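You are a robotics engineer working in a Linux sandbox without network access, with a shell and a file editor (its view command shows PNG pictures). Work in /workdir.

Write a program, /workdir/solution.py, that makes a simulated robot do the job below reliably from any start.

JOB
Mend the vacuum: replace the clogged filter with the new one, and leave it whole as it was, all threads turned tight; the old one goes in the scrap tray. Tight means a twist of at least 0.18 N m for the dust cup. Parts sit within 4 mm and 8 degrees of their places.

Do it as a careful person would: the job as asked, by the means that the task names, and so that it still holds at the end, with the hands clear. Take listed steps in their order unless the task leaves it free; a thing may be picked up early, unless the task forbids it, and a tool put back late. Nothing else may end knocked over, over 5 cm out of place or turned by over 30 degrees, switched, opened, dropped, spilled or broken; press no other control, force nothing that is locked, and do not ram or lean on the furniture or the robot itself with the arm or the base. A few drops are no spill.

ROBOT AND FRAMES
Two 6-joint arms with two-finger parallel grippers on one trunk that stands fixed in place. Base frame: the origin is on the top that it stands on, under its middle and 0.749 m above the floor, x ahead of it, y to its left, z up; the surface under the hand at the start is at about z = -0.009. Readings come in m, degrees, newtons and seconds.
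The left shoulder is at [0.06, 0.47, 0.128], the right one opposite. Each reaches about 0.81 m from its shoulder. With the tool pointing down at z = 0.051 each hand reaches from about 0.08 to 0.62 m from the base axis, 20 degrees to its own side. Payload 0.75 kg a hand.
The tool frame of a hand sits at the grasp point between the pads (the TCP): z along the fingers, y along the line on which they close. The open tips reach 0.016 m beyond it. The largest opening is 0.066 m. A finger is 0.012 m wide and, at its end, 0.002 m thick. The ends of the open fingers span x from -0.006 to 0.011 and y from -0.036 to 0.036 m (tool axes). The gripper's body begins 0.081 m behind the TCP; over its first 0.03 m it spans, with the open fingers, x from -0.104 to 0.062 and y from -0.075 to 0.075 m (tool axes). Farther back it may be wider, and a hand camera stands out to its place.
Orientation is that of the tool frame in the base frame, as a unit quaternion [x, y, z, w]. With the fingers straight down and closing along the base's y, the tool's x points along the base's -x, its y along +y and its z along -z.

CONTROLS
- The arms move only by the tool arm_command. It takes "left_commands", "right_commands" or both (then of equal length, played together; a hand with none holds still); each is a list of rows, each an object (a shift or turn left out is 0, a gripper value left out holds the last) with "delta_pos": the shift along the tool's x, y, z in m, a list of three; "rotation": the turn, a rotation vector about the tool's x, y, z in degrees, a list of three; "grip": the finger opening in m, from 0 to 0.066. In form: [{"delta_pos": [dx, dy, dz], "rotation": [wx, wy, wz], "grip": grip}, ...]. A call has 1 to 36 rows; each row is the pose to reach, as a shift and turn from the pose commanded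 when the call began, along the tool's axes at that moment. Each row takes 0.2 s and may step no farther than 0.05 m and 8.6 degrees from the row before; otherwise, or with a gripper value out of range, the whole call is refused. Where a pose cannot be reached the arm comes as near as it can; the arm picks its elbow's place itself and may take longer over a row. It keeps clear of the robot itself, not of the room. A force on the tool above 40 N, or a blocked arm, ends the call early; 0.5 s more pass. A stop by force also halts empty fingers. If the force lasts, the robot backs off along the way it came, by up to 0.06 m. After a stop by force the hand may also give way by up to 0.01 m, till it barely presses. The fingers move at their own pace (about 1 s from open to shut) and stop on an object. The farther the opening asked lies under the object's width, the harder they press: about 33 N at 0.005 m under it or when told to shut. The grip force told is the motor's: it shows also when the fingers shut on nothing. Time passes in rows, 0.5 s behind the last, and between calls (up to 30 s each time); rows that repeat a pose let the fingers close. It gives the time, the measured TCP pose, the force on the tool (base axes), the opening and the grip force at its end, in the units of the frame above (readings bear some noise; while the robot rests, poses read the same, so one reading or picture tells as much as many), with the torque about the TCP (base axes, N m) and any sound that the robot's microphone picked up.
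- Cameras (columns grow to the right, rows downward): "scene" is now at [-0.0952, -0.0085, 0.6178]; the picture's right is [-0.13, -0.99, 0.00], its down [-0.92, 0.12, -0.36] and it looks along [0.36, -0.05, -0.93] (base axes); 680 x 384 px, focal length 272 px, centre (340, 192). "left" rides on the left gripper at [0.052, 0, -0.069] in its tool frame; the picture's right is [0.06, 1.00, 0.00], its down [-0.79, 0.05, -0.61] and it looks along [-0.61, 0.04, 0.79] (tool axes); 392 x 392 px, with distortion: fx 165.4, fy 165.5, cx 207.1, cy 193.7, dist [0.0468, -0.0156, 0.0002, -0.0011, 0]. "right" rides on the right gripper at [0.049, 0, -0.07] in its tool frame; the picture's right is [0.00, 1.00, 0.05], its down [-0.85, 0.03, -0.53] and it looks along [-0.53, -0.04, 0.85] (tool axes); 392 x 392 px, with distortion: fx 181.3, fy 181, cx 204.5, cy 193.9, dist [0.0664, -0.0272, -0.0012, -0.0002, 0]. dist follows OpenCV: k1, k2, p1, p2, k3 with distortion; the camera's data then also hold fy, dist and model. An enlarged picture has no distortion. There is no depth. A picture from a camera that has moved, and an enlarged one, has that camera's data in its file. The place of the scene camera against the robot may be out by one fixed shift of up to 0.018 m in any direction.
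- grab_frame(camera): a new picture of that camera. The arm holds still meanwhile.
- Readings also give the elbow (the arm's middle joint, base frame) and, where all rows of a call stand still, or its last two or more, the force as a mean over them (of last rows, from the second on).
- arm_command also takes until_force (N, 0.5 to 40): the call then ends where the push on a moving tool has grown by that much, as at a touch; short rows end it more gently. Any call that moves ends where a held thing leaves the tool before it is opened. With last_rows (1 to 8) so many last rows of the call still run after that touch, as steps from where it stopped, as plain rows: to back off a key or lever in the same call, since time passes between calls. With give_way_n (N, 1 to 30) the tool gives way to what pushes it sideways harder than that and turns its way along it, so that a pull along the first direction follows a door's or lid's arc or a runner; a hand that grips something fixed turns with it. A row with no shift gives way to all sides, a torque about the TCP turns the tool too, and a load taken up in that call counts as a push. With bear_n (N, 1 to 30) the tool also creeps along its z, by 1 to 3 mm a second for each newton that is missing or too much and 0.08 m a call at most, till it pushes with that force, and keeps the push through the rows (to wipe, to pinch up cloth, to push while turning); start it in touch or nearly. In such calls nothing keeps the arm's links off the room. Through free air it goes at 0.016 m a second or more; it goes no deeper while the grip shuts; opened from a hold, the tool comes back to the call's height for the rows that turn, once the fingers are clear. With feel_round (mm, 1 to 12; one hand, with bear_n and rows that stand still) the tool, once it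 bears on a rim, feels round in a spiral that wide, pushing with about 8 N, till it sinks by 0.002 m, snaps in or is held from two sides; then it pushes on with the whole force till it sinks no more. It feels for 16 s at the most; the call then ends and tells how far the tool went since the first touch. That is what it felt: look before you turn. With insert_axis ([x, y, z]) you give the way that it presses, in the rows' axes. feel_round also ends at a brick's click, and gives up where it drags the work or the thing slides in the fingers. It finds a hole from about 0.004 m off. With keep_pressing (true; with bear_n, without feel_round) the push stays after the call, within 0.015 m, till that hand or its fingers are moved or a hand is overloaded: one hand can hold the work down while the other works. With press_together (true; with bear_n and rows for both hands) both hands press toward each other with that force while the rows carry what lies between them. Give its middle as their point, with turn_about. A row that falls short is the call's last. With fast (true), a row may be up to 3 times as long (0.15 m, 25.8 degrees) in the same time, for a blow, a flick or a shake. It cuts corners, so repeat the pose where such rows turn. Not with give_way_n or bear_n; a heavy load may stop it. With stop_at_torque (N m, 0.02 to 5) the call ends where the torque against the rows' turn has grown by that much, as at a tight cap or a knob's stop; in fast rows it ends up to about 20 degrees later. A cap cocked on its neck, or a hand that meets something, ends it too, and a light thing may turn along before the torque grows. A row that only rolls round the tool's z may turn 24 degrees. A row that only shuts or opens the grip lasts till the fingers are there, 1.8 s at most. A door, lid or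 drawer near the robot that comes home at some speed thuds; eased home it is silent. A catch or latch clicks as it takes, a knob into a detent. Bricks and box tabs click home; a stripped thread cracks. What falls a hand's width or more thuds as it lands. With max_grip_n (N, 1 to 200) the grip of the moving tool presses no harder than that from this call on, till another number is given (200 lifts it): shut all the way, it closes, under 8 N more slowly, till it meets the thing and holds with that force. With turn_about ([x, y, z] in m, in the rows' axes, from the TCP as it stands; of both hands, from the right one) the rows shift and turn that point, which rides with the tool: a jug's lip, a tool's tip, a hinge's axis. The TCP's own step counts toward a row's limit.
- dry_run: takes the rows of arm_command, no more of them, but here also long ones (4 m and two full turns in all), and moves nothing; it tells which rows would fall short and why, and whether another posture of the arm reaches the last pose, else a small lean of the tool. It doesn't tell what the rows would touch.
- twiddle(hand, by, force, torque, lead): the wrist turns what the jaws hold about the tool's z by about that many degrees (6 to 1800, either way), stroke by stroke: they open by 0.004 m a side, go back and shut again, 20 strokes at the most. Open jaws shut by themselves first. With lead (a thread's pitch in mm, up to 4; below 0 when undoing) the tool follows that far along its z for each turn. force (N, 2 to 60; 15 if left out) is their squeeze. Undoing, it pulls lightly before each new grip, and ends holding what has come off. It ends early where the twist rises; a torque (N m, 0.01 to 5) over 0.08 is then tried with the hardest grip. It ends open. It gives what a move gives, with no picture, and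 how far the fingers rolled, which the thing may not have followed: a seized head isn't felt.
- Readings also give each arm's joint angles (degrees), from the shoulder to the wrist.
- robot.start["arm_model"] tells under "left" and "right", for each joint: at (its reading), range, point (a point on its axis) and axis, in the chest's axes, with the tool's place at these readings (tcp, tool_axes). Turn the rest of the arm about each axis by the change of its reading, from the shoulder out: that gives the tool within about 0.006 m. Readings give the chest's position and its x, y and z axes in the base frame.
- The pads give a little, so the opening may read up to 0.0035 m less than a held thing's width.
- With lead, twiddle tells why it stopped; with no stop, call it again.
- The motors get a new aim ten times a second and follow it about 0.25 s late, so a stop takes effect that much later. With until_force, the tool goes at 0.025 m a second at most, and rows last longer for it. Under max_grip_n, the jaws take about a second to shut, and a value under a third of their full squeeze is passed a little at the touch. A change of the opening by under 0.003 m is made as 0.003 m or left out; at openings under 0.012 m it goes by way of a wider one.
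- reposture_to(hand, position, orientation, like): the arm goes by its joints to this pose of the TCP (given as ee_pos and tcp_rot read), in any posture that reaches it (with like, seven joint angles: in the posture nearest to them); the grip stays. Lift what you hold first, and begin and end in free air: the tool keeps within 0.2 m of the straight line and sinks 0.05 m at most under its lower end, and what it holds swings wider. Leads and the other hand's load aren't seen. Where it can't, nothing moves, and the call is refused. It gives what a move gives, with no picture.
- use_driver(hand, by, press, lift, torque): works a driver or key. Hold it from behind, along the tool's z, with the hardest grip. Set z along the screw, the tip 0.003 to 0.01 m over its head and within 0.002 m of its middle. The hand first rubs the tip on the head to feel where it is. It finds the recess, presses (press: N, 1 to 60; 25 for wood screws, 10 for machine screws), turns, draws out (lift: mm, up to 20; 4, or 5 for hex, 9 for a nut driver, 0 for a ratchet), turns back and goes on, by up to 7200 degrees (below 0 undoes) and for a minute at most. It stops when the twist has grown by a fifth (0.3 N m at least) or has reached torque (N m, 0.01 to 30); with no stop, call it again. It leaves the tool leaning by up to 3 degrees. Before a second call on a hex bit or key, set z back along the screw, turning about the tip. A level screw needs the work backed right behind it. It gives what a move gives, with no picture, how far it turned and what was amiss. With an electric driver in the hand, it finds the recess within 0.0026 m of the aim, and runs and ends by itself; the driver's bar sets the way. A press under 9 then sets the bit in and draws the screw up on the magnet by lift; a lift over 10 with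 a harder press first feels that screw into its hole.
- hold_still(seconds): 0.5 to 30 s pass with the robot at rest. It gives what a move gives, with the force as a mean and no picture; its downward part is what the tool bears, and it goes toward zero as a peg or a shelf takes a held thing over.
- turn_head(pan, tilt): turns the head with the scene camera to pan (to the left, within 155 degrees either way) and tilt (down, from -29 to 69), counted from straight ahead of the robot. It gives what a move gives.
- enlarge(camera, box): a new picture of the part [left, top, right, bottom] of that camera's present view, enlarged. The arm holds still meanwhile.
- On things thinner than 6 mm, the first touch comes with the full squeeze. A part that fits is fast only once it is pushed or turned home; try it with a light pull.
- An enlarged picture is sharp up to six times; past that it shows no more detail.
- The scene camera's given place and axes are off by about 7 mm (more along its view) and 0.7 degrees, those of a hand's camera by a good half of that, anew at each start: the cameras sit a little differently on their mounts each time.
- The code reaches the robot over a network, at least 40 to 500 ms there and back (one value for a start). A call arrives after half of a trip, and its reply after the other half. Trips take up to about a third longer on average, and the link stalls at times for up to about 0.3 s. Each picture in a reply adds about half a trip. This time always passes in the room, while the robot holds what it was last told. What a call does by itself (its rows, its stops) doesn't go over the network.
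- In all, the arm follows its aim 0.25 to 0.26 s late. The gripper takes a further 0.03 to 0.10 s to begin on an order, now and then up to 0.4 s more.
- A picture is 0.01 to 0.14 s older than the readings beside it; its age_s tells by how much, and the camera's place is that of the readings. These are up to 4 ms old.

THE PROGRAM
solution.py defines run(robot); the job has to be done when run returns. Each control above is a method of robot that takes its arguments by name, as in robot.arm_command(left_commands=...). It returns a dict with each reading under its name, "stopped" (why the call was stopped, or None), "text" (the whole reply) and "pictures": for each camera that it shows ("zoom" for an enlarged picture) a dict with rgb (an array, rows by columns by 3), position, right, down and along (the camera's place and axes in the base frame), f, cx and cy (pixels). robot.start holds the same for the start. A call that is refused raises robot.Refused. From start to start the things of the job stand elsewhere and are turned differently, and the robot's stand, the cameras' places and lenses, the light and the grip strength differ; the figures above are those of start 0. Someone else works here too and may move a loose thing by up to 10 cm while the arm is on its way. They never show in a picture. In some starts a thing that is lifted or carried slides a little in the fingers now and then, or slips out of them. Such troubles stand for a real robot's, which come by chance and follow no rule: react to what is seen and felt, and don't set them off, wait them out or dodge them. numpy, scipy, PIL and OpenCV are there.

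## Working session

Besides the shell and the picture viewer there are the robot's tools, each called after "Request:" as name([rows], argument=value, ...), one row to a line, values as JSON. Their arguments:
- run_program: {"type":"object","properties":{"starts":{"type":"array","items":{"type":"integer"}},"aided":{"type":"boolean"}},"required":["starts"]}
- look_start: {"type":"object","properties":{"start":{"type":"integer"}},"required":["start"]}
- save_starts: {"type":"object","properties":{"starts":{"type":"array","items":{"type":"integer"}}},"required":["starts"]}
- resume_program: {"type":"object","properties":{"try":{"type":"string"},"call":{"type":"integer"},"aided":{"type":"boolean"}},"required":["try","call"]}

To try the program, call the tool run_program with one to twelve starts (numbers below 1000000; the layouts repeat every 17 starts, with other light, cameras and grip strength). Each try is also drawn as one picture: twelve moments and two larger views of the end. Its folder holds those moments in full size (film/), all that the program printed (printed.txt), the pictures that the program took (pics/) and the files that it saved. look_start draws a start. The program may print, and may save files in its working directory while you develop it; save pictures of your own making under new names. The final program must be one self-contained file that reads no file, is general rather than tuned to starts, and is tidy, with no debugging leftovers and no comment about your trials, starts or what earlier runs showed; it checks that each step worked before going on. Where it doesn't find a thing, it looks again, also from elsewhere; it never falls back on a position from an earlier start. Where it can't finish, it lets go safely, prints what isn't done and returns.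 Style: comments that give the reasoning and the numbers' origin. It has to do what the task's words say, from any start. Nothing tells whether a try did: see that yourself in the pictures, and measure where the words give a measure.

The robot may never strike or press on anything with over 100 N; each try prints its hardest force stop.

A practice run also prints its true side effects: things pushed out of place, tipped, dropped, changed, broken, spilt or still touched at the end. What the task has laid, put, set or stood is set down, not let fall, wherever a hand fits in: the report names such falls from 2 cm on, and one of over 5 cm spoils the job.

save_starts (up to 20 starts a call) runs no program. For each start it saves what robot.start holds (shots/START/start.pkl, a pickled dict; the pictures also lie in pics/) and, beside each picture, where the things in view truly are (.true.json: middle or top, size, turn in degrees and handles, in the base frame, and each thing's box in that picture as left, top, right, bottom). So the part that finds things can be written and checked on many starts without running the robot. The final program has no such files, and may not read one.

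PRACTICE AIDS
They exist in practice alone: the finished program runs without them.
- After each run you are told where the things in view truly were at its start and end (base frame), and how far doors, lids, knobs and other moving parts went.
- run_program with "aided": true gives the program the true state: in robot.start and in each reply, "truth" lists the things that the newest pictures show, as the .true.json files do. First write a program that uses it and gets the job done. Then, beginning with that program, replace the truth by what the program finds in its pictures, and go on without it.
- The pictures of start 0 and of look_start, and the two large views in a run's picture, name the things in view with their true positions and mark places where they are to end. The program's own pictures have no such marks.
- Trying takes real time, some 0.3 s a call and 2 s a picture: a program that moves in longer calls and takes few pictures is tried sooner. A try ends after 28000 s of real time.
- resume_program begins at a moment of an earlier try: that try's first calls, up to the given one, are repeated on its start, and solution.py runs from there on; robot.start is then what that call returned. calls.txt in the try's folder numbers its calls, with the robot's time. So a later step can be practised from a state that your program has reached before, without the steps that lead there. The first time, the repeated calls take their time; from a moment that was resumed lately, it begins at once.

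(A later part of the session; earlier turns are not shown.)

```bash
cd /workdir; cat src/c_*.py src/d_*.py
```

```text
# ---------------------------------------------------------------- the arms

WIDE_OPEN = 0.066
FINGERTIP = 0.016  # beyond the TCP
HEADROOM = FINGERTIP + 0.018  # from a part's top to the TCP that hovers over it; the arm may sag by 0.01
TABLE = -0.006  # first guess at the table's level; the hands measure it

# Friction makes each joint stand still until its command leads it by this much:
# first row when it is to turn down, second row when up. At the shoulder the lead
# grows with the weight's lever. Measured by moving the joints to and fro.
LEAD = np.array([[-0.14, 0, -0.85, -0.2, -0.25, -0.15], [0.14, 0, 0.05, 0.2, 0.2, 0.15]])
LEAD_PER_METRE = np.array([[0, -5.1, 0, 0, 0, 0], [0, -0.3, 0, 0, 0, 0]])

# Three straight edges of a finger, in the tool frame with y counted from the pad:
# its tip, its inner far edge and its outer near edge. Fitted to hand camera pictures.
FINGER_EDGES = 1e-3 * np.array([[(8.5, -0.1, 16.6), (-1.5, -0.1, 16.6)],
                                [(-1.5, -0.1, 16.6), (-14.9, 3.64, -20.4)],
                                [(8.5, 1.69, 16.6), (12.4, 10.69, -3.4)]])

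# Balls (x, y, z, radius) that cover a finger, and the rail, camera, bracket and wrist of a hand, by its given sizes.
FINGER_BALLS = np.array([(0.003, 0.002, 0.008, 0.008), (0.001, 0.006, -0.012, 0.014), (-0.002, 0.012, -0.045, 0.023)])
HAND_BALLS = np.array([(0, y, -0.097, 0.028) for y in (-0.055, -0.02, 0.02, 0.055)]
                      + [(0.048, 0, -0.078, 0.025), (-0.083, 0, -0.115, 0.028), (-0.045, 0, -0.13, 0.03),
                         (0, 0, -0.14, 0.04), (0, 0, -0.2, 0.045)])


class Link:
    """The robot's controls, and the latest readings that they gave."""

    def __init__(self, robot):
        self.robot = robot
        self.note(robot.start)

    def note(self, reply):
        self.readings = reply
        self.poses = {side: (np.array(reply[side + "_ee_pos"], float),
                             Rotation.from_quat(reply[side + "_tcp_rot"]).as_matrix()) for side in SHOULDER}

    def call(self, control, **arguments):
        try:
            reply = getattr(self.robot, control)(**arguments)
        except self.robot.Refused as refusal:
            raise Trouble(f"{control} was refused: {refusal}") from refusal
        if "left_ee_pos" in reply:
            self.note(reply)
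        return reply


def eased(rows):
    """Fractions of a move that starts and ends gently and is nowhere faster than 1 / rows."""
    t = np.linspace(0, 1, int(1.5 * rows) + 4)[1:]
    return t * t * (3 - 2 * t)


def over(part, pose):
    """Where the TCP hovers over a part."""
    return np.r_[part.grasp_point(pose)[:2], part.top(pose) + HEADROOM]


class Arm:
    """One arm with its camera. Its poses are corrected for the tilt that its readings miss."""

    def __init__(self, link, side):
        self.link, self.side = link, side
        self.aim = self.joints()  # the joint angles that are commanded now
        self.tilt = np.eye(3)  # from the read tool frame to the true one, in axes that turn with the waist
        self.doubt = 6.0  # degrees by which that tilt may be off
        self.table = TABLE
        self.load = None  # the part in the fingers
        self.hold = None  # its pose in the tool frame
        picture = link.robot.start["pictures"][side]
        (eye, axes), (tcp, frame) = camera_of(picture), link.poses[side]
        self.mount = View(picture, (eye - tcp) @ frame, axes @ frame)  # the camera as given, in the tool frame
        self.eye, self.axes = self.mount.eye, self.mount.axes  # and as calibrated

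    def reading(self, name):
        return self.link.readings[f"{self.side}_{name}"]

    def bearing(self, point):
        return heading(point - SHOULDER[self.side])

    def tilt_at(self, tcp):
        return about(UP, self.bearing(tcp)) @ self.tilt @ about(UP, -self.bearing(tcp))

    def pose(self):
        tcp, frame = self.link.poses[self.side]
        return tcp, self.tilt_at(tcp) @ frame

    def joints(self):
        return joint_angles(self.side, *self.link.poses[self.side])

    def joints_for(self, tcp, frame):
        return joint_angles(self.side, tcp, np.swapaxes(self.tilt_at(tcp), -1, -2) @ frame)

    def balls(self, q, opening):
        """Centres and radii of balls that cover hand and forearm, for each row of joint angles."""
        tcp, frame, wrist, elbow = linkage(self.side, q)
        finger = FINGER_BALLS + [0, opening / 2, 0, 0]
        balls = np.vstack([finger, finger * [1, -1, 1, 1], HAND_BALLS])
        forearm = wrist[:, None] + np.linspace(0.15, 1, 7)[:, None] * (elbow - wrist)[:, None]
        centres = tcp[:, None] + balls[:, :3] @ np.swapaxes(frame, 1, 2)
        return np.concatenate([centres, forearm], 1), np.r_[balls[:, 3], np.full(7, 0.035)]

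    def bulk(self):
        """Balls (x, y, z, radius) that cover the whole arm as it stands."""
        q = self.joints()
        centres, radii = self.balls(q[None], self.reading("width"))
        upper_arm = np.linspace(SHOULDER[self.side], linkage(self.side, q)[3], 8)
        return np.vstack([np.c_[centres[0], radii], np.c_[upper_arm, np.full(8, 0.04)]])

    # Moving

    def line(self, start, end, pace=0.025, turn=7.5):
        """Joint angles along a straight move, by at most pace and turn a row (the robot allows 0.05 and 8.6)."""
        twist = rotation_vector(start[1].T @ end[1])
        t = eased(max(length(end[0] - start[0]) / pace, length(twist) / turn))
        return self.joints_for(start[0] + t[:, None] * (end[0] - start[0]),
                               start[1] @ about(unit(twist), t * length(twist)))

    def send(self, aims, **options):
        """Command these joint angles one after another. Gives why the arm stopped early, or None."""
        for first in range(0, len(aims), 36):
            tcp, frame = linkage(self.side, self.aim)[:2]
            batch = np.array(aims[first:first + 36])
            rows = [{"delta_pos": ((p - tcp) @ frame).round(7).tolist(),
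                     "rotation": rotation_vector(frame.T @ f).round(5).tolist()}
                    for p, f in zip(*linkage(self.side, batch)[:2])]
            reply = self.link.call("arm_command", **{self.side + "_commands": rows}, **options)
            self.aim = batch[-1]
            stopped = reply["stopped"] or ("out of reach" if "out of reach" in reply["text"] else None)
            if stopped:
                self.relax()
            if self.load and not self.holds(self.load):
                raise Trouble(f"the {self.load.name} slipped out of the fingers")
            if stopped:
                return stopped
        return None

    def leads(self, q):
        """The leads in this posture. The weight that the shoulder bears acts near the wrist."""
        tcp, _, wrist, _ = linkage(self.side, q)
        return LEAD + LEAD_PER_METRE * length((0.75 * wrist + 0.25 * tcp - SHOULDER[self.side])[:2])

    def leading(self, path):
        """Commands that lead a path by just what each joint needs to follow it."""
        lead, aims = self.aim - self.joints(), []
        for before, q in zip([self.joints(), *path], path):
            down, up = self.leads(q)
            lead = lead + (np.where(q > before, up, down) - lead) * np.minimum(abs(q - before) / 0.06, 1)
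            aims.append(q + lead)
        return aims + aims[-1:]

    def follow(self, path):
        stopped = self.send(self.leading(path))
        if stopped:
            raise Trouble(f"the {self.side} arm was stopped: {stopped}")

    def go(self, tcp, frame, pace=0.02):
        self.follow(self.line(self.pose(), (tcp, frame), pace))

    def shift(self, way, pace=0.02):
        tcp, frame = self.pose()
        self.go(tcp + way, frame, pace)

    def rise(self, level):
        """Go straight up to a level, or as near to it as the arm reaches."""
        tcp, frame = self.pose()
        tcps = tcp + UP * np.arange(0, level - tcp[2], 0.01)[:, None]
        q = joint_angles(self.side, tcps, frame)
        tcps = tcps[(q[:, 2] > 45) & (q[:, 4] < 122)]  # short of a stretched elbow and of the wrist's stop
        if len(tcps) > 1:
            self.go(tcps[-1], frame, pace=0.01)

    def settle(self, tcp, frame, within=0.001):
        """Go to a pose in free air, then swing the wrist, which sticks least, to take out the miss."""
        for _ in range(2):
            if length(tcp - self.pose()[0]) > 0.0025 or length(rotation_vector(frame.T @ self.pose()[1])) > 1:
                self.go(tcp, frame, pace=0.012)
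        for _ in range(6):
            along = self.pose()[1][:, 2]
            needed = np.degrees(np.cross(along, tcp - self.pose()[0]) / HAND)
            if length(needed) < np.degrees(within / HAND):
                return
            _, aimed, wrist, _ = linkage(self.side, self.aim)
            aimed = about(unit(needed), min(length(needed) + 0.05, 0.8)) @ aimed
            self.send([joint_angles(self.side, wrist + HAND * aimed[:, 2], aimed)] * 2)

    def reposture(self, tcp, frame):
        """Go by the joints, which can pass the wrist's straight position."""
        aim = self.joints_for(tcp, frame)
        aim += self.leads(aim).mean(0)
        tcp, frame = linkage(self.side, aim)[:2]
        reply = self.link.call("reposture_to", hand=self.side, position=tcp.tolist(),
                               orientation=Rotation.from_matrix(frame).as_quat().tolist(),
                               like=np.insert(aim * JOINT_SIGNS[self.side], 2, 0).tolist())
        self.aim = aim
        if reply["stopped"]:
            self.aim = self.joints()
            raise Trouble(f"the {self.side} arm was stopped: {reply['stopped']}")

    def relax(self):
        """Command the present pose, so that no joint pulls and the command is known exactly."""
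        try:
            self.reposture(*self.pose())
        except Trouble:  # it is refused while the hands are very near each other
            self.aim = self.joints()

    def press_down(self):
        """Sink in small steps until the load is borne: the arm stays behind its command, or feels a push.

        The arm gives about 1 mm for 3 N, so it ends up pressing with some 5 to 10 N. A weak grip may
        slide down a smooth load instead; that shows in the force, of which the joints' friction makes up to 8 N.
        """
        step = 0.0025
        tcp, frame = self.pose()
        self.go(tcp - UP * step, frame)
        lead = self.aim - self.joints_for(tcp - UP * step, frame)
        for depth in np.arange(2 * step, 0.04, step):
            before = self.pose()[0][2]
            stopped = self.send([self.joints_for(tcp - UP * depth, frame) + lead])
            now = self.pose()[0][2]
            behind = before - now < 0.5 * step and now > tcp[2] - depth + 0.0015
            if stopped or behind or self.reading("wrist_force")[2] > 14:
                return
        raise Trouble(f"the {self.load.name} met nothing to stand on")

    def feel_in(self):
        """Press lightly and spiral outward until the load drops into its seat."""
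        self.send([self.aim] * 3, bear_n=8, feel_round=5)
        self.relax()

    def twist(self, degrees, sink=0.0, **options):
        """Roll the wrist clockwise, keeping up any push or pull. True if the turn was cut short.

        A stop acts 0.25 s late, so the rows are short: at 5.5 degrees each, the hand overshoots by 7.
        """
        tcp, frame = linkage(self.side, self.aim)[:2]
        t = np.linspace(0, 1, int(abs(degrees) / 5.5) + 3)[1:]
        return bool(self.send(joint_angles(self.side, tcp - UP * sink * t[:, None], frame @ about(UP, t * degrees)),
                              **options))

    def grip(self, opening):
        self.link.call("arm_command", **{self.side + "_commands": [{"grip": float(opening)}]})

    # Carrying

    def holds(self, part):
        """Whether the opening fits the part. The pads give, so it may read 3.5 mm less."""
        return 1.6 * part.radius < self.reading("width") < 2 * part.radius + 0.004

    def carry(self, part, pose):
        """Note that the fingers hold a part that has this pose now."""
        tcp, frame = self.pose()
        self.load, self.hold = part, Pose((pose.foot - tcp) @ frame, pose.axis @ frame)

    def load_pose(self):
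        tcp, frame = self.pose()
        return Pose(tcp + frame @ self.hold.foot, frame @ self.hold.axis)

    def pose_to_put(self, goal, frame):
        """The hand's pose, turned as little as can be from frame, that puts the load at goal."""
        frame = swing(frame @ self.hold.axis, goal.axis) @ frame
        return goal.foot - frame @ self.hold.foot, frame

    def pose_over(self, place, frame, gap):
        """The hand's pose over a place that leaves the load upright, or else level, with a gap under it."""
        axis = frame @ self.hold.axis
        axis = UP if stands(Pose(place, axis)) else unit(axis * [1, 1, 0])
        tcp, frame = self.pose_to_put(self.load.resting(UP * (self.table + gap), axis), frame)
        return np.r_[place[:2], tcp[2]], frame

    # Looking

    def look(self, points, radius):
        """An enlarged view round some points. A picture lags the readings, so the arm must be at rest."""
        for _ in range(4):
            tcp, frame = self.pose()
            box = self.mount.box((points - tcp) @ frame + self.mount.eye - self.eye, radius)
            picture = self.link.call("enlarge", camera=self.side, box=box)["pictures"]["zoom"]
            eye, axes = camera_of(picture)
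            frame = axes.T @ self.mount.axes
            self.link.poses[self.side] = eye - frame @ self.mount.eye, frame
            if length(self.pose()[0] - tcp) < 0.0004:
                break
        tcp, frame = self.pose()
        return View(picture, tcp + frame @ self.eye, self.axes @ frame.T)

    def hides(self, pose, eye, points, swell):
        """Which points lie behind the fingers, taken as pyramids with the slopes of FINGER_EDGES."""
        eye, points = (eye - pose[0]) @ pose[1], (points - pose[0]) @ pose[1]
        back = np.geomspace(0.001, 0.065, 30)
        along = (FINGERTIP + 0.002 - back - eye[2]) / np.maximum(points[:, 2:] - eye[2], 1e-3)
        x, y, _ = np.moveaxis(eye + along[..., None] * (points - eye)[:, None], 2, 0)
        y, swell = abs(y) - self.reading("width") / 2, swell * 1e-3
        inside = (x > -0.0015 - 0.36 * back - swell) & (x < 0.0085 + 0.2 * back + swell)
        inside &= (y > -swell) & (y < 0.002 + 0.45 * back + swell)
        return (inside & (along < 0.9)).any(1)

    def calibrate(self):
        """Find where the camera truly sits from the fingers, seen at two openings."""
        sights = []
        for opening in (0.03, WIDE_OPEN):
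            self.grip(opening)
            view = self.look([self.pose()[0]], 0.055)
            view.eye, view.axes = self.mount.eye, self.mount.axes
            finger = FINGER_EDGES + LEFT * self.reading("width") / 2
            sights.append((view, *straight_edges(np.vstack([finger, finger * [1, -1, 1]]), 0.0015)))
< truncated lines 308-314 >
...the hand's frame, the view and the pose."""
        if not stands(pose):
            return pose
        tcp, turn = self.pose()[0], swing(pose.axis, UP)
        if length(np.cross(view.eye - pose.foot, pose.axis)) < part.radius + 0.012:
            # Seen end on, the part shows where its top is but not how it leans.
            return Pose(part.ends(pose)[1] - UP * part.height, UP)
        self.tilt = about(UP, -self.bearing(tcp)) @ turn @ about(UP, self.bearing(tcp)) @ self.tilt
        self.doubt = 1.0
        view.eye, view.axes = tcp + turn @ (view.eye - tcp), view.axes @ turn.T
        return Pose(tcp + turn @ (pose.foot - tcp), UP)

    def fingers(self):
        """The fingers as a screen that hides things from the hand's camera."""
        return [(self, self.pose())]

    def sight(self, part, reach):
        """Find a part on the table within reach of where it is thought to be."""
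        pose, best = part.pose, Fit(None, 0.55)
        for margin, tilt in ((reach, self.doubt), (reach + 0.02, 6)):
            view = self.look(part.ends(pose), part.radius + margin + 0.004)
            fit = part.locate(view, pose, margin, tilt, min(margin, 0.015), self.fingers())
            # A like thing of another size fits too, but at a distance that does not put it on the table.
            if fit and fit.support > best.support and abs(fit.pose.foot[2] - pose.foot[2]) < 0.022:
                best, best_view = fit, view
            if best.support > 0.65:
                break
        part.pose = best.pose
        if not part.pose:
            raise Trouble(f"the {part.name} is not where it was")
        part.pose = self.plumb(best_view, part, part.pose)
        self.table = part.bottom(part.pose)

    def sight_load(self, *also):
        """See how the load sits in the fingers: it may have slid down or swung about the pads."""
        part, pose, (tcp, frame) = self.load, self.load_pose(), self.pose()
        view = self.look([pose.foot - UP * 0.02, tcp, *also], part.radius + 0.012)
        fit = part.refine(view, pose, 0.5, 0.001, self.fingers(), windows=(6, 4, 3, 3, 2))
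        # Small changes are tried first, because a part's rings may also match like rings farther down.
        for enough, farthest, swings in ((0.7, 0.011, spread(7, 3.5)), (0.6, 0.036, spread(10, 3.5)),
                                         (0.55, 0.026, spread(70, 7))):
            if fit.support < enough:
                seeds = [Pose(tcp + turn @ (pose.foot - UP * slide - tcp), turn @ pose.axis)
                         for slide in np.arange(0, farthest, 0.005) for turn in about(frame[:, 1], swings)]
                moved = part.best_fit(view, seeds, reach=0.008, tilt=4, depth=0.003, screens=self.fingers())
                fit = moved if moved and moved.support > fit.support + 0.1 else fit
        # A load that cannot be made out is taken to hang by the fingertips, which is the safer mistake.
        hanging = Pose(tcp - pose.axis * (part.grasp_mm * part.mm + 0.02), pose.axis)
        self.carry(part, fit.pose if fit.support > 0.45 else hanging)
        return view


# ---------------------------------------------------------------- the bench

# The robot's own feet, measured in scene pictures: the outline of the left arm's
# base plate, and the top of the camera mast, which leans back from the origin.
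PLATE_CORNERS = np.array([(0.17, 0.578, 0), (0.17, 0.359, 0), (-0.155, 0.359, 0), (-0.155, 0.578, 0),
                          (-0.05, 0.578, 0)])
MAST_TOP = np.array([-0.16, 0, 0.6])
MAST_BALLS = np.array([(*t * MAST_TOP, 0.025) for t in np.linspace(0, 1, 21)])
TRAY_RIM, TRAY_FLOOR = 0.027, 0.004  # the scrap tray's nominal heights over the table

# An upright block: its middle, its turn, half its size, a margin rounded onto that, and its top.
Block = namedtuple("Block", "middle yaw half margin top")
# The foot of the mast, and for each arm its plate, flange, motor housing and the two steps of its column.
ROBOT_BLOCKS = [Block(np.zeros(3), 0, (0, 0), 0.055, 0.025)] + [
    Block(np.array([x, y, 0]), 0, half, margin, top) for y in (-0.47, 0.47) for x, half, margin, top in (
        (0.008, (0.163, 0.11), 0, 0.002), (0.06, (0, 0), 0.1, 0.012), (-0.04, (0.1, 0.06), 0, 0.075),
        (0.06, (0, 0), 0.075, 0.085), (0.06, (0, 0), 0.065, 0.18))]


def distance_to_block(points, block):
    outside = np.maximum(abs(((points - block.middle) @ about(UP, block.yaw))[..., :2]) - block.half, 0)
    beside, above = length(outside) - block.margin, points[..., 2] - block.top
    return np.hypot(np.maximum(beside, 0), np.maximum(above, 0)) + np.minimum(np.maximum(beside, above), 0)


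def balls_of(part, pose):
    """Balls (x, y, z, radius) that roughly cover a part."""
    z = np.linspace(8, part.shape.height - 8, int(part.shape.height / 14))
    return np.c_[pose.foot + part.mm * z[:, None] * pose.axis, part.mm * part.shape.radius_at(z)]


def skin_of(part, pose):
    """Points on a part's surface."""
    spokes = about(pose.axis, np.arange(0, 360, 45)) @ unit(np.cross(pose.axis, LEFT))
    z = np.linspace(0, part.shape.height, 4)[:, None, None]
    return (pose.foot + part.mm * (z * pose.axis + part.shape.radius_at(z) * spokes)).reshape(-1, 3)


class Bench:
    """What the head camera shows of the table, and what the arms have to keep clear of."""

    def __init__(self, link):
        self.link = link
        self.view = None
        self.outline = None  # corners of the table top
        self.fixtures = []  # the leaflet and the wall
        self.tray = None
        self.parts = []  # those with a pose stand on the table

    def overview(self):
        picture = self.link.call("grab_frame", camera="scene")["pictures"]["scene"]
        self.view = View(picture, *((self.view.eye, self.view.axes) if self.view else camera_of(picture)))
        return self.view

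    def enlarged(self, box):
        picture = self.link.call("enlarge", camera="scene", box=box)["pictures"]["zoom"]
        return View(picture, self.view.eye, self.view.axes)

    def look(self, points, radius):
        return self.enlarged(self.view.box(np.array(points), radius))

    def survey(self):
        """Calibrate the head camera by the base plates, then map the table and what is fixed on it."""
        self.view = None
        view = self.overview()
        edges = np.stack([PLATE_CORNERS[:-1], PLATE_CORNERS[1:]], 1)
        eye, axes, support = true_camera([(view, *straight_edges(np.vstack([edges, edges * [1, -1, 1]]), 0.008))],
                                         reach=0.035, skew=0.7)
        if support > 0.5:
            view.eye, view.axes = eye, axes
        bare = self.table_mask()
        pieces = [piece for piece in blobs(bare, 500) if length(view.on_level(piece, TABLE)).min() < 0.6]
        if not pieces:
            raise Trouble("the table top cannot be made out")
        self.outline = cv2.convexHull(view.on_level(np.vstack(pieces), TABLE)[:, :2].astype(np.float32))[:, 0]
        self.fixtures = self.leaflet_and_wall(bare) or self.fixtures

    def table_mask(self):
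        """Pixels with the tint of the top that the mast stands on; the grey base plates give the white balance."""
        view = self.view
        logs = np.log(cv2.GaussianBlur(view.rgb, (0, 0), 1.0) + 4)
        tint = (logs[..., 0] - logs[..., 1]) + 1j * (logs[..., 2] - logs[..., 1])

        def typical(points):
            tints = view.pick(tint, points)
            return np.median(tints.real) + 1j * np.median(tints.imag)

        grey = typical(lattice(spread(0.13, 0.01), (-0.42, -0.38, 0.38, 0.42), [0]))
        table = typical(lattice(spread(0.1, 0.01) + 0.03, spread(0.22, 0.01), [TABLE]))
        likeness = (tint - grey) / (table - grey)
        mask = (likeness.real > 0.55) & (abs(likeness.imag) < 0.45 * likeness.real)
        return cv2.morphologyEx(mask.astype(np.uint8), cv2.MORPH_OPEN, np.ones((5, 5)))

    def leaflet_and_wall(self, bare):
        """Blocks for the leaflet and for the wall that it stands in front of.

        The leaflet is a white board 0.4 m wide that rises 0.26 m at about 63 degrees,
        on a stand 0.19 m deep. It is where such a board would look white, with table round it.
        """
        view = self.view
        tone = view.rgb.min(2)
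        white = np.where(bare, -1, tone > 1.1 * np.median(tone[bare > 0])).astype(np.float32)
        for centre in np.linspace(0, 0.7, 60)[:, None] * MAST_TOP:
            size = 0.04 * view.focal / ((centre - view.eye) @ view.axes[2])
            cv2.circle(white, view.pixel(centre).astype(int).tolist(), int(size), 0, -1)
        board = np.vstack([lattice([0.008, 0.03, 0.12], np.linspace(-0.185, 0.185, 10)),
                           lattice([0.015, 0.045, 0.06, 0.08], [-0.19, 0.19])])
        board = np.c_[0.51 * board[:, 0], board[:, ::-1]]
        around = np.vstack([lattice([-0.01], np.linspace(-0.2, 0.2, 12), [0]), board[-8:] * [1, 1.16, 1]])
        places = lattice(np.arange(-0.4, 0.8, 0.008), spread(0.8, 0.008), [TABLE])
        border = cv2.dilate(1 - bare, np.ones((5, 5)))
        places = places[(self.inside(places) > 0.03) & (view.pick(border, places) > 0)]
        best, yaw, middle = 0.7, None, None
        for turn in range(0, 360, 3):
            # The table ends at the wall, about 0.25 m behind the board's lower edge.
            back = about(UP, turn)[:, 0]
            tried = places[(self.outline @ back[:2]).max() - places @ back < 0.4][:, None]
            scores = (view.pick(white, tried + board @ about(UP, -turn)).mean(1)
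                      - view.pick(white, tried + around @ about(UP, -turn)).mean(1))
            if scores.max(initial=0) > best:
                best, yaw, middle = scores.max(), turn, tried[scores.argmax(), 0]
        if yaw is None:
            return []
        back = about(UP, yaw)[:, 0]
        steps = [Block(middle + back * (0.1 + 0.48 * (top - 0.03)), yaw, (0.1, 0.215), 0, TABLE + top)
                 for top in np.arange(0.03, 0.28, 0.03)]
        return steps + [Block(middle + back * 1.2, yaw, (0.5, 2), 0.5, 2)]

    def see_tray(self):
        """Look for a red patch of the scrap tray's size, about 125 by 95 mm, or else for pieces of one."""
        view = self.overview()
        red = cv2.morphologyEx(view.colours["red"].astype(np.uint8), cv2.MORPH_OPEN, np.ones((3, 3)))
        for gap, least in ((1, 80), (31, 55)):
            for patch in blobs(cv2.morphologyEx(red, cv2.MORPH_CLOSE, np.ones((gap, gap))), 100)[:5]:
                rim = view.on_level(patch, TABLE + TRAY_RIM)
                (x, y), size, yaw = cv2.minAreaRect(rim[:, :2].astype(np.float32) * 1000)
                middle = np.array([x / 1000, y / 1000, TABLE])
                if least < min(size) < 135 and least + 30 < max(size) < 165 and self.inside(middle) > 0:
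                    self.tray = Block(middle, yaw, np.array(size) / 2000, 0, TABLE + TRAY_RIM)
                    return True
        return False

    def tray_has_moved(self):
        """Whether red shows where it did not in the last overview. That holds even if an arm hides most of the tray."""
        points = self.tray.middle + lattice(spread(0.18, 0.005), spread(0.18, 0.005), [0])
        before, now = (view.pick(view.colours["red"], points) for view in (self.view, self.overview()))
        return (now & ~before).sum() > 0.15 * before.sum()

    def inside(self, points):
        """How far points lie inside the table's edge."""
        inward = unit(np.roll(self.outline, -1, 0) - self.outline)[:, ::-1] * [-1, 1]
        return (points[..., :2] @ inward.T - (self.outline * inward).sum(1)).min(-1)

    def distance(self, points, skip=(), balls=()):
        """From points to the nearest obstacle, leaving out the things in skip and adding balls."""
        blocks = ROBOT_BLOCKS + self.fixtures + ([self.tray] if self.tray and "tray" not in skip else [])
        balls = np.vstack([MAST_BALLS, *balls, *(balls_of(p, p.pose) for p in self.parts if p.pose and p not in skip)])
        squares = (points ** 2).sum(-1)[..., None] - 2 * points @ balls[:, :3].T + (balls[:, :3] ** 2).sum(1)
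        to_balls = (np.sqrt(abs(squares)) - balls[:, 3]).min(-1)
        return np.min([to_balls] + [distance_to_block(points, block) for block in blocks], 0)

    def places(self, step, margin, skip=()):
        """A grid of places on the table, at least margin from its edge and from what is fixed."""
        grid = lattice(np.arange(-0.3, 0.8, step), spread(0.8, step), [TABLE])
        grid = grid[self.inside(grid) > margin]
        return grid[self.distance(grid, [*self.parts, *skip]) > margin]

    def hints(self, part, fallen, view, near, arms):
        """Places where something of the part's size stands out from the table, the likeliest first."""
        feet = self.places(0.004, 0.006, ["tray"])
        middles = feet + UP * (part.radius if fallen else min(part.height / 2, 0.05))
        circle = about(UP, np.arange(0, 360, 30))[..., 0] * part.radius
        inner, outer = (view.pick(view.oddness, middles[:, None] + size * circle).mean(1) for size in (0.5, 2.2))
        merits = inner - outer + (0 if fallen else part.colour_match(view, feet, UP))
        feet, middles, merits = (values[merits > 0.15] for values in (feet, middles, merits))
        merits /= 1 + (length(feet - near) / 0.4) ** 2
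        # Known things and the arms stand out too, so what lies in line with them comes last.
        sight = middles[:, None] + (view.eye - middles)[:, None] * np.linspace(-0.04, 0.7, 36)[:, None]
        merits[self.distance(sight, [part, "tray"], arms).min(1, initial=1) < 0.008] *= 0.3
        for _ in range(24):  # the tray's rim alone can give eight hints, and a filter is only ten pixels wide
            if merits.any():
                foot = feet[merits.argmax()]
                merits[length(feet - foot) < 0.035] = 0
                yield foot

    def find(self, part, fallen, view, look, tilt, near, arms):
        """Check the hints of a part in a view by a close look at each. Gives that close view and the pose, or None."""
        for foot in self.hints(part, fallen, view, near, arms):
            depth = 0.08 * length(foot - view.eye)
            if fallen:
                close = look(np.array([foot + UP * part.radius]), part.height / 2 + 0.03)
                fit = part.locate_fallen(close, foot, 0.03, depth / 2)
            else:
                close = look(part.ends(Pose(foot, UP)), part.radius + 0.025)
                fit = part.locate(close, Pose(foot, UP), 0.025, tilt, depth)
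            # A fallen part may have turned its colours away, but then its outline has to fit all the better.
            if fit and fit.support > (0.6 if part.colour_share(close, fit.pose) > 0.3 else 0.8 if fallen else np.inf):
                place = close.on_level(close.pixel(fit.pose.foot), TABLE)
                if self.distance(place + UP * 0.01, [part, "tray"]) > 0:  # else it is another part, known already
                    return close, fit.pose
        return None
```

```bash
cd /workdir; cat src/e_*.py
```

```text
# ---------------------------------------------------------------- planning

# Joint ranges that keep clear of the stops, of a stretched elbow (which shakes)
# and of a straight wrist (where the forearm would spin).
JOINTS_FROM_ABOVE = np.array([[-165, -98, 48, -80, 12, -165], [165, 66, 166, 80, 122, 165]])
JOINTS_FROM_THE_SIDE = np.array([[-165, -98, 48, -80, -98, -165], [165, 66, 166, 80, -12, 165]])

# Ways to take a standing part: (turn from the arm's own bearing, lean).
UPRIGHT_GRASPS = np.array([(turn, 0) for turn in range(-150, 151, 30)])
ALL_GRASPS = np.vstack([UPRIGHT_GRASPS, lattice([0, -30, 30, -155, 155], [15, 30, 45]),
                        lattice([0, -30, 30, -90, 90], [-15, -30]), lattice([-90, 90], [15, 30])])

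# A fallen part is taken with this lean and stood up with 90 degrees more. Leaning farther,
# the hand's bracket would meet the table at the first, or its camera at the second.
RIGHTING_LEAN = -40

CARRY_GAP = 0.03  # kept under a carried part, which may slide down in the fingers
# Merits are clearances between balls that stand some 15 mm proud of what they cover.
ROOMY = 0.035  # more than this is worth nothing more
FAIR = 0.008  # enough not to look for anything better
CRAMPED = -0.015  # the least that may be tried
HOPELESS = -1.0

# The holder points 15 degrees below level. Flatter, its camera would meet the table;
# steeper, the bracket on its back would meet the worker's fingers.
HOLDER_LEAN = 75
HOLDER_STANDOFF = 0.09  # drawn back so far, its fingertips are 45 mm clear of the body
# The worker can roll this far to each side before its open fingers near that bracket.
HALF_STROKE = 40


def bent(path, lack):
    """Bend a path of joint angles here and there, keeping each bend that lessens its lack of room."""
    dice, least = np.random.default_rng(0), lack(path)
    t = np.linspace(0, 1, len(path))[:, None]
    for _ in range(400):
        if least > 0.003:
            bump = np.sin(np.pi * t) * np.exp(-((t - dice.uniform(0, 1)) / dice.uniform(0.15, 0.4)) ** 2)
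            tried = path + bump * dice.normal(0, [3, 4, 6, 4, 8, 25]) * dice.uniform(0.2, 1)
            least, path = min((least, path), (lack(tried), tried), key=lambda way: way[0])
    # Rows are added between, so that the bends do not make any row too long.
    count = int(abs(np.diff(path, axis=0)).sum(1).max() / 8) + 1
    return least, np.vstack([*np.linspace(path[:-1], path[1:], count, endpoint=False, axis=1), path[-1]])


class Planner:
    """Chooses places, grasps and ways that both arms can reach with room to spare."""

    def __init__(self, bench, arms):
        self.bench, self.arms = bench, arms
        self.reserved = []  # balls that mark where the holder is going to be
        self.retrying = False
        self.dice = np.random.default_rng(0)

    def other(self, arm):
        return self.arms[arm is self.arms[0]]

    def other_balls(self, arm):
        """The other arm, swollen by what the two arms' readings may differ."""
        return [self.other(arm).bulk() + [0, 0, 0, 0.01]]

    def room(self, arm, q, skip, balls, opening=WIDE_OPEN):
        """The least clearance of the arm for each row of joint angles."""
        centres, radii = arm.balls(q, opening)
        upper_arm = unit(linkage(arm.side, q)[3] - SHOULDER[arm.side])[:, None]
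        offsets = centres[:, :-7] - SHOULDER[arm.side]
        along = np.clip((offsets * upper_arm).sum(2, keepdims=True), 0, UPPER_ARM)
        to_itself = length(offsets - along * upper_arm) - radii[:-7] - 0.025
        return np.minimum((self.bench.distance(centres, skip, balls) - radii).min(1), to_itself.min(1))

    def merit(self, arm, tcps, frames, skip, balls, limits=JOINTS_FROM_ABOVE):
        """Clearance up to ROOMY, less a toll for a stretched elbow; HOPELESS out of reach."""
        q = joint_angles(arm.side, tcps, frames)
        reached = ((q > limits[0]) & (q < limits[1])).all(-1)
        merit = np.full(reached.shape, HOPELESS)
        if reached.any():
            q = q[reached]
            room = np.hstack([self.room(arm, rows, skip, balls) for rows in np.array_split(q, 1 + len(q) // 500)])
            merit[reached] = np.minimum(room, ROOMY) - 0.0007 * np.maximum(73 - q[:, 2], 0)
        return merit

    def grasps(self, arm, part, feet, grasps, balls=None, skip=()):
        """Merit and tool frame of each grasp (columns) for the part standing at each of the feet (rows)."""
        balls = self.other_balls(arm) if balls is None else balls
        turn, lean = grasps.T
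        frames = tool_frame(arm.bearing(feet)[:, None] + turn, lean)
        merits = [self.merit(arm, feet[:, None] + UP * z, frames, [part, *skip], balls)
                  for z in (part.grasp_mm * part.mm, part.height + HEADROOM)]
        # Small tolls favour a plain grasp where there is room for it.
        return np.min(merits, 0) - 0.0003 * abs(lean) - 0.00004 * abs(turn), frames

    def grasp(self, arm, part, foot, grasps=ALL_GRASPS, balls=None, skip=()):
        """The best grasp at one place: its merit and its tool frame."""
        merits, frames = self.grasps(arm, part, foot[None], grasps, balls, skip)
        return merits.max(), frames[0, self.choose(merits)]

    def choose(self, merits):
        """The index of the best merit, or after a mishap of one nearly as good, lest it just happen again."""
        return np.argmax(merits + self.dice.uniform(0, 0.012, merits.shape) * self.retrying)

    def fallen_grasp(self, arm, part):
        """The best grasp across a fallen part: its merit and its tool frame. One that can stand it up comes first."""
        axis, tcps = part.pose.axis, np.array([part.grasp_point(part.pose), over(part, part.pose)])
        turn, lean, roll = lattice([0, 180], np.linspace(-1, 1, 5) * RIGHTING_LEAN, spread(24, 8)).T
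        frames = about(axis, roll) @ swing(axis * [1, 1, 0], axis) @ tool_frame(heading(axis) + turn, lean)
        merits = self.merit(arm, tcps[:, None], frames, [part], ()).min(0) - 0.0003 * abs(roll)
        # The lower fingertip must clear the table, and so must the hand's body, which it does up to 50 degrees of lean.
        tips = tcps[0, 2] + FINGERTIP * frames[:, 2, 2] - WIDE_OPEN / 2 * abs(frames[:, 2, 1])
        merits[(tips < part.bottom(part.pose)) | (frames[:, 2, 2] > -np.cos(np.radians(50)))] = HOPELESS
        merits += 2 * ROOMY * ((merits > -0.005) & (turn == 0) & (lean == RIGHTING_LEAN))
        return merits.max(), frames[self.choose(merits)]

    def releases(self, arm, feet):
        """Merits and tool frames for standing the arm's load at these feet.

        A load that lies across the fingers is laid down instead, if possible so that it can be stood up next.
        """
        part, lean = arm.load, np.degrees(np.arctan2(-arm.hold.axis[0], -arm.hold.axis[2]))
        if RIGHTING_LEAN - 8 < lean < RIGHTING_LEAN + 98:
            return self.grasps(arm, part, feet, UPRIGHT_GRASPS + [0, lean], self.other_balls(arm) + self.reserved)
        merits, frames = self.grasps(arm, part, feet, UPRIGHT_GRASPS + [0, lean - 90 * np.sign(lean)])
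        righting = self.grasps(arm, part, feet, UPRIGHT_GRASPS + [180 * (lean < 0), RIGHTING_LEAN])[0]
        return np.minimum(merits, np.maximum(righting, 0.001)), frames

    def spot(self, arm, near, taker=None, taker_grasps=UPRIGHT_GRASPS, taker_balls=()):
        """A free place for the arm's load near a point, if possible where another hand can take it."""
        part = arm.load
        feet = self.bench.places(0.02, 0.04)
        feet = feet[(self.bench.inside(feet) > 0.06) & (feet[:, 0] > 0.01)]  # the mast bars the way behind it
        feet = feet[length((feet - SHOULDER[arm.side])[:, :2]) > 0.2]  # nearer, the hand may meet its own base
        merits, frames = self.releases(arm, feet)
        # Fingers and camera need about 0.09 m round each of the other parts when they come for those.
        others = [length((feet - p.grasp_point(p.pose))[:, :2]) - p.radius for p in self.bench.parts if p.pose]
        apart = np.min(others, 0, initial=1)
        score = merits.max(1) + 0.5 * np.minimum(apart - part.radius - 0.07, 0) - 0.02 * length(feet - near)
        # The taker's reach outweighs any clearance, and counts twice if it can take the part the way it wants to.
        for grasps, balls in ((taker_grasps, taker_balls), (ALL_GRASPS, ())) if taker else ():
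            taken = self.grasps(taker, part, feet, grasps, balls)[0].max(1)
            score += (taken > FAIR + 0.004) * (merits.max(1) > FAIR) * (0.04 + 0.25 * taken)
        for best in np.argsort(-score)[:60:4]:
            foot, frame = feet[best], frames[best, merits[best].argmax()]
            if merits[best].max() > 0 and self.way(arm, arm.pose_over(foot, frame, CARRY_GAP)) is not None:
                return foot, frame
        raise Trouble(f"there is no free place for the {part.name}")

    def rest(self, arm, bearing):
        """The hand high up and drawn in, where it hides least of the table from the head camera."""
        return SHOULDER[arm.side] + about(UP, bearing) @ [0.24, 0, 0.2], tool_frame(bearing)

    def resting_pose(self, arm):
        """The rest that has room and is turned least toward the other arm."""
        inward = np.arange(0, 111, 10) * -np.sign(SHOULDER[arm.side][1])
        merits = self.merit(arm, *self.rest(arm, inward), (), ())
        return self.rest(arm, inward[np.argmax(merits - 0.0001 * abs(inward))])

    def holder_poses(self, holder, feet, height):
        """The holder's frame and its TCP when holding, standing off, and standing off high."""
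        frame = tool_frame(holder.bearing(feet), HOLDER_LEAN)
        hold = feet + UP * height
        off = hold - HOLDER_STANDOFF * about(UP, holder.bearing(feet))[..., 0]
        return frame, (hold, off, off + UP * 0.1)

    def worker_frame(self, holder, feet, roll=0):
        """Fingers down, with the camera on the side away from the holder."""
        return tool_frame(holder.bearing(feet) + 180 + roll)

    def work_place(self, vacuum, height, movable):
        """Who works, who holds, where the vacuum is to stand, and the tool frame for moving it there.

        It stays where it is (no frame) if both hands have room there.
        """
        home, skip, plans = vacuum.pose.foot, [vacuum], []
        for worker in self.arms:
            holder = self.other(worker)
            feet = self.bench.places(0.015, 0.05)
            feet = np.vstack([home, feet[(self.bench.inside(feet) > 0.1) & movable]])
            reach = length((feet - SHOULDER[worker.side])[:, :2])
            feet, reach = (values[(reach > 0.26) & (reach < 0.47)] for values in (feet, reach))
            frame, stations = self.holder_poses(holder, feet, height)
            merits = [self.merit(holder, tcp, frame, skip, (), JOINTS_FROM_THE_SIDE)
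                      for tcp in (*stations, (stations[0] + stations[1]) / 2)]
            ends = (joint_angles(holder.side, stations[2], frame),
                    joint_angles(holder.side, *self.rest(holder, holder.bearing(feet))))
            merits += [self.room(holder, q, skip, ()) for q in np.linspace(*ends, 5)]
            merits += [self.merit(worker, feet + UP * z, self.worker_frame(holder, feet, roll), skip, ())
                       for roll in np.linspace(-HALF_STROKE, HALF_STROKE, 5) for z in (0.11, vacuum.height + HEADROOM)]
            merits.append(self.bench.distance(feet + UP * 0.02, skip) - vacuum.radius)
            # Moving costs as much as 12 mm of clearance. The worker is steadiest at a reach of 0.38 m.
            way = length(feet - home)
            scores = np.min(merits, 0) - 0.012 * (way > 0) - 0.015 * way - 0.03 * abs(reach - 0.38)
            # A part out of the worker's reach has to be handed over, for which there may be no room.
            toll = ROOMY * any(self.grasp(worker, part, part.pose.foot, balls=(), skip=skip)[0] < CRAMPED
                               for part in self.bench.parts if part.pose and part is not vacuum)
            for best in np.argsort(-scores)[:12]:
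                merit, carry = self.carrying_frame(worker, vacuum, home, feet[best]) if way[best] else (ROOMY, None)
                score = scores[best] + min(merit - 0.01, 0)
                if score > CRAMPED - 0.01:
                    plans.append((score - toll, worker, holder, feet[best], carry))
        if not plans:
            raise Trouble("there is no place where both hands reach the vacuum")
        return max(plans, key=lambda plan: plan[0])[1:]

    def carrying_frame(self, arm, part, start, end):
        """The best tool frame that serves at both ends of a move, so that the part is not turned."""
        feet = np.linspace(start, end, 3)
        turn, lean = lattice(np.arange(-165, 166, 15), [0, 15, 30]).T
        frames = tool_frame(arm.bearing(feet[1]) + turn, lean)
        merits = [self.merit(arm, feet[:, None] + UP * z, frames, [part], ())
                  for z in (part.grasp_mm * part.mm, part.height + HEADROOM)]
        merits = np.min(merits, (0, 1)) - 0.0005 * lean - 0.00004 * abs(turn)
        return merits.max(), frames[merits.argmax()]

    def way(self, arm, goal):
        """Joint angles for going up, round the shoulder and down to a pose, as low as is clear, or None."""
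        start, balls = arm.pose(), self.other_balls(arm)
        ends = np.array([arm.joints(), arm.joints_for(*goal)])
        low = np.minimum(JOINTS_FROM_ABOVE[0] - [0, 0, 15, 0, 0, 0], ends.min(0)) - 3
        high = np.maximum(JOINTS_FROM_ABOVE[1], ends.max(0)) + 3

        def room(q):
            clear = self.room(arm, q, (), balls, arm.reading("width"))
            if arm.load:
                tcp, frame = linkage(arm.side, q)[:2]
                points = tcp[:, None] + skin_of(arm.load, arm.hold) @ np.swapaxes(frame, 1, 2)
                clear = np.minimum(clear, self.bench.distance(points, (), balls).min(1) - 0.008)
            return clear

        def arc(a, b, inward, hump):
            qa, qb = arm.joints_for(*a), arm.joints_for(*b)
            polar = [[length((p - SHOULDER[arm.side])[:2]), arm.bearing(p), p[2] - SHOULDER[arm.side][2]]
                     for p in (a[0], b[0])]

            def at(t):
                reach, bearing, rise = (polar[0] + t[:, None] * np.subtract(*polar[::-1])).T
                offsets = np.c_[reach, 0 * t, rise] + np.sin(np.pi * t)[:, None] * [-inward, 0, hump]
                return (SHOULDER[arm.side] + (about(UP, bearing) @ offsets[..., None])[..., 0],
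                        about(UP, bearing) @ arm.tilt @ about(UP, -bearing)
                        @ linkage(arm.side, qa + t[:, None] * (qb - qa))[1])

            tcps, frames = at(np.linspace(0, 1, 21))
            turns = length(rotation_vector(np.swapaxes(frames[:-1], 1, 2) @ frames[1:]))
            return arm.joints_for(*at(eased(20 * max(length(np.diff(tcps, axis=0)).max() / 0.03, turns.max() / 7.5))))

        def raised(tcp, frame, level):
            """The pose lifted to a level, or as far toward it as the joints allow."""
            tcps = tcp + UP * np.linspace(0, max(level - tcp[2], 0), 20)[:, None]
            q = arm.joints_for(tcps, frame)
            return tcps[np.cumprod(((q > low + 2) & (q < high - 2)).all(1)).sum() - 1], frame

        def lack(path):
            """By how much a path falls short of 25 mm of room. Near its ends it need not be roomier than they are."""
            tcps = linkage(arm.side, path)[0]
            if ((path < low) | (path > high)).any() or tcps[:, 2].min() < min(start[0][2], goal[0][2]) - 0.002:
                return 1.0
            needed = np.minimum(at_start + 0.15 * length(tcps - start[0]), at_goal + 0.15 * length(tcps - goal[0]))
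            return (np.minimum(needed, 0.025) - room(path)).max()

        at_start, at_goal = room(ends) - 0.002
        ways = []
        for level, inward in lattice(np.arange(0, 0.37, 0.02), [0, 0.07, 0.14]):
            a, b = raised(*start, level), raised(*goal, level)
            path = np.vstack([arm.line(start, a)] * int(a[0][2] > start[0][2])
                             + [arc(a, b, inward, max(level - (a[0][2] + b[0][2]) / 2, 0))]
                             + [arm.line(b, goal)] * int(b[0][2] > goal[0][2]))
            ways.append((lack(path), path))
            if ways[-1][0] <= 0:
                return path
        least, path = min(ways, key=lambda way: way[0] + 2e-5 * len(way[1]))
        if least > 0.006:
            least, path = bent(path, lack)
        return path if least < 0.014 else None  # a lack no greater than the balls stand proud
```

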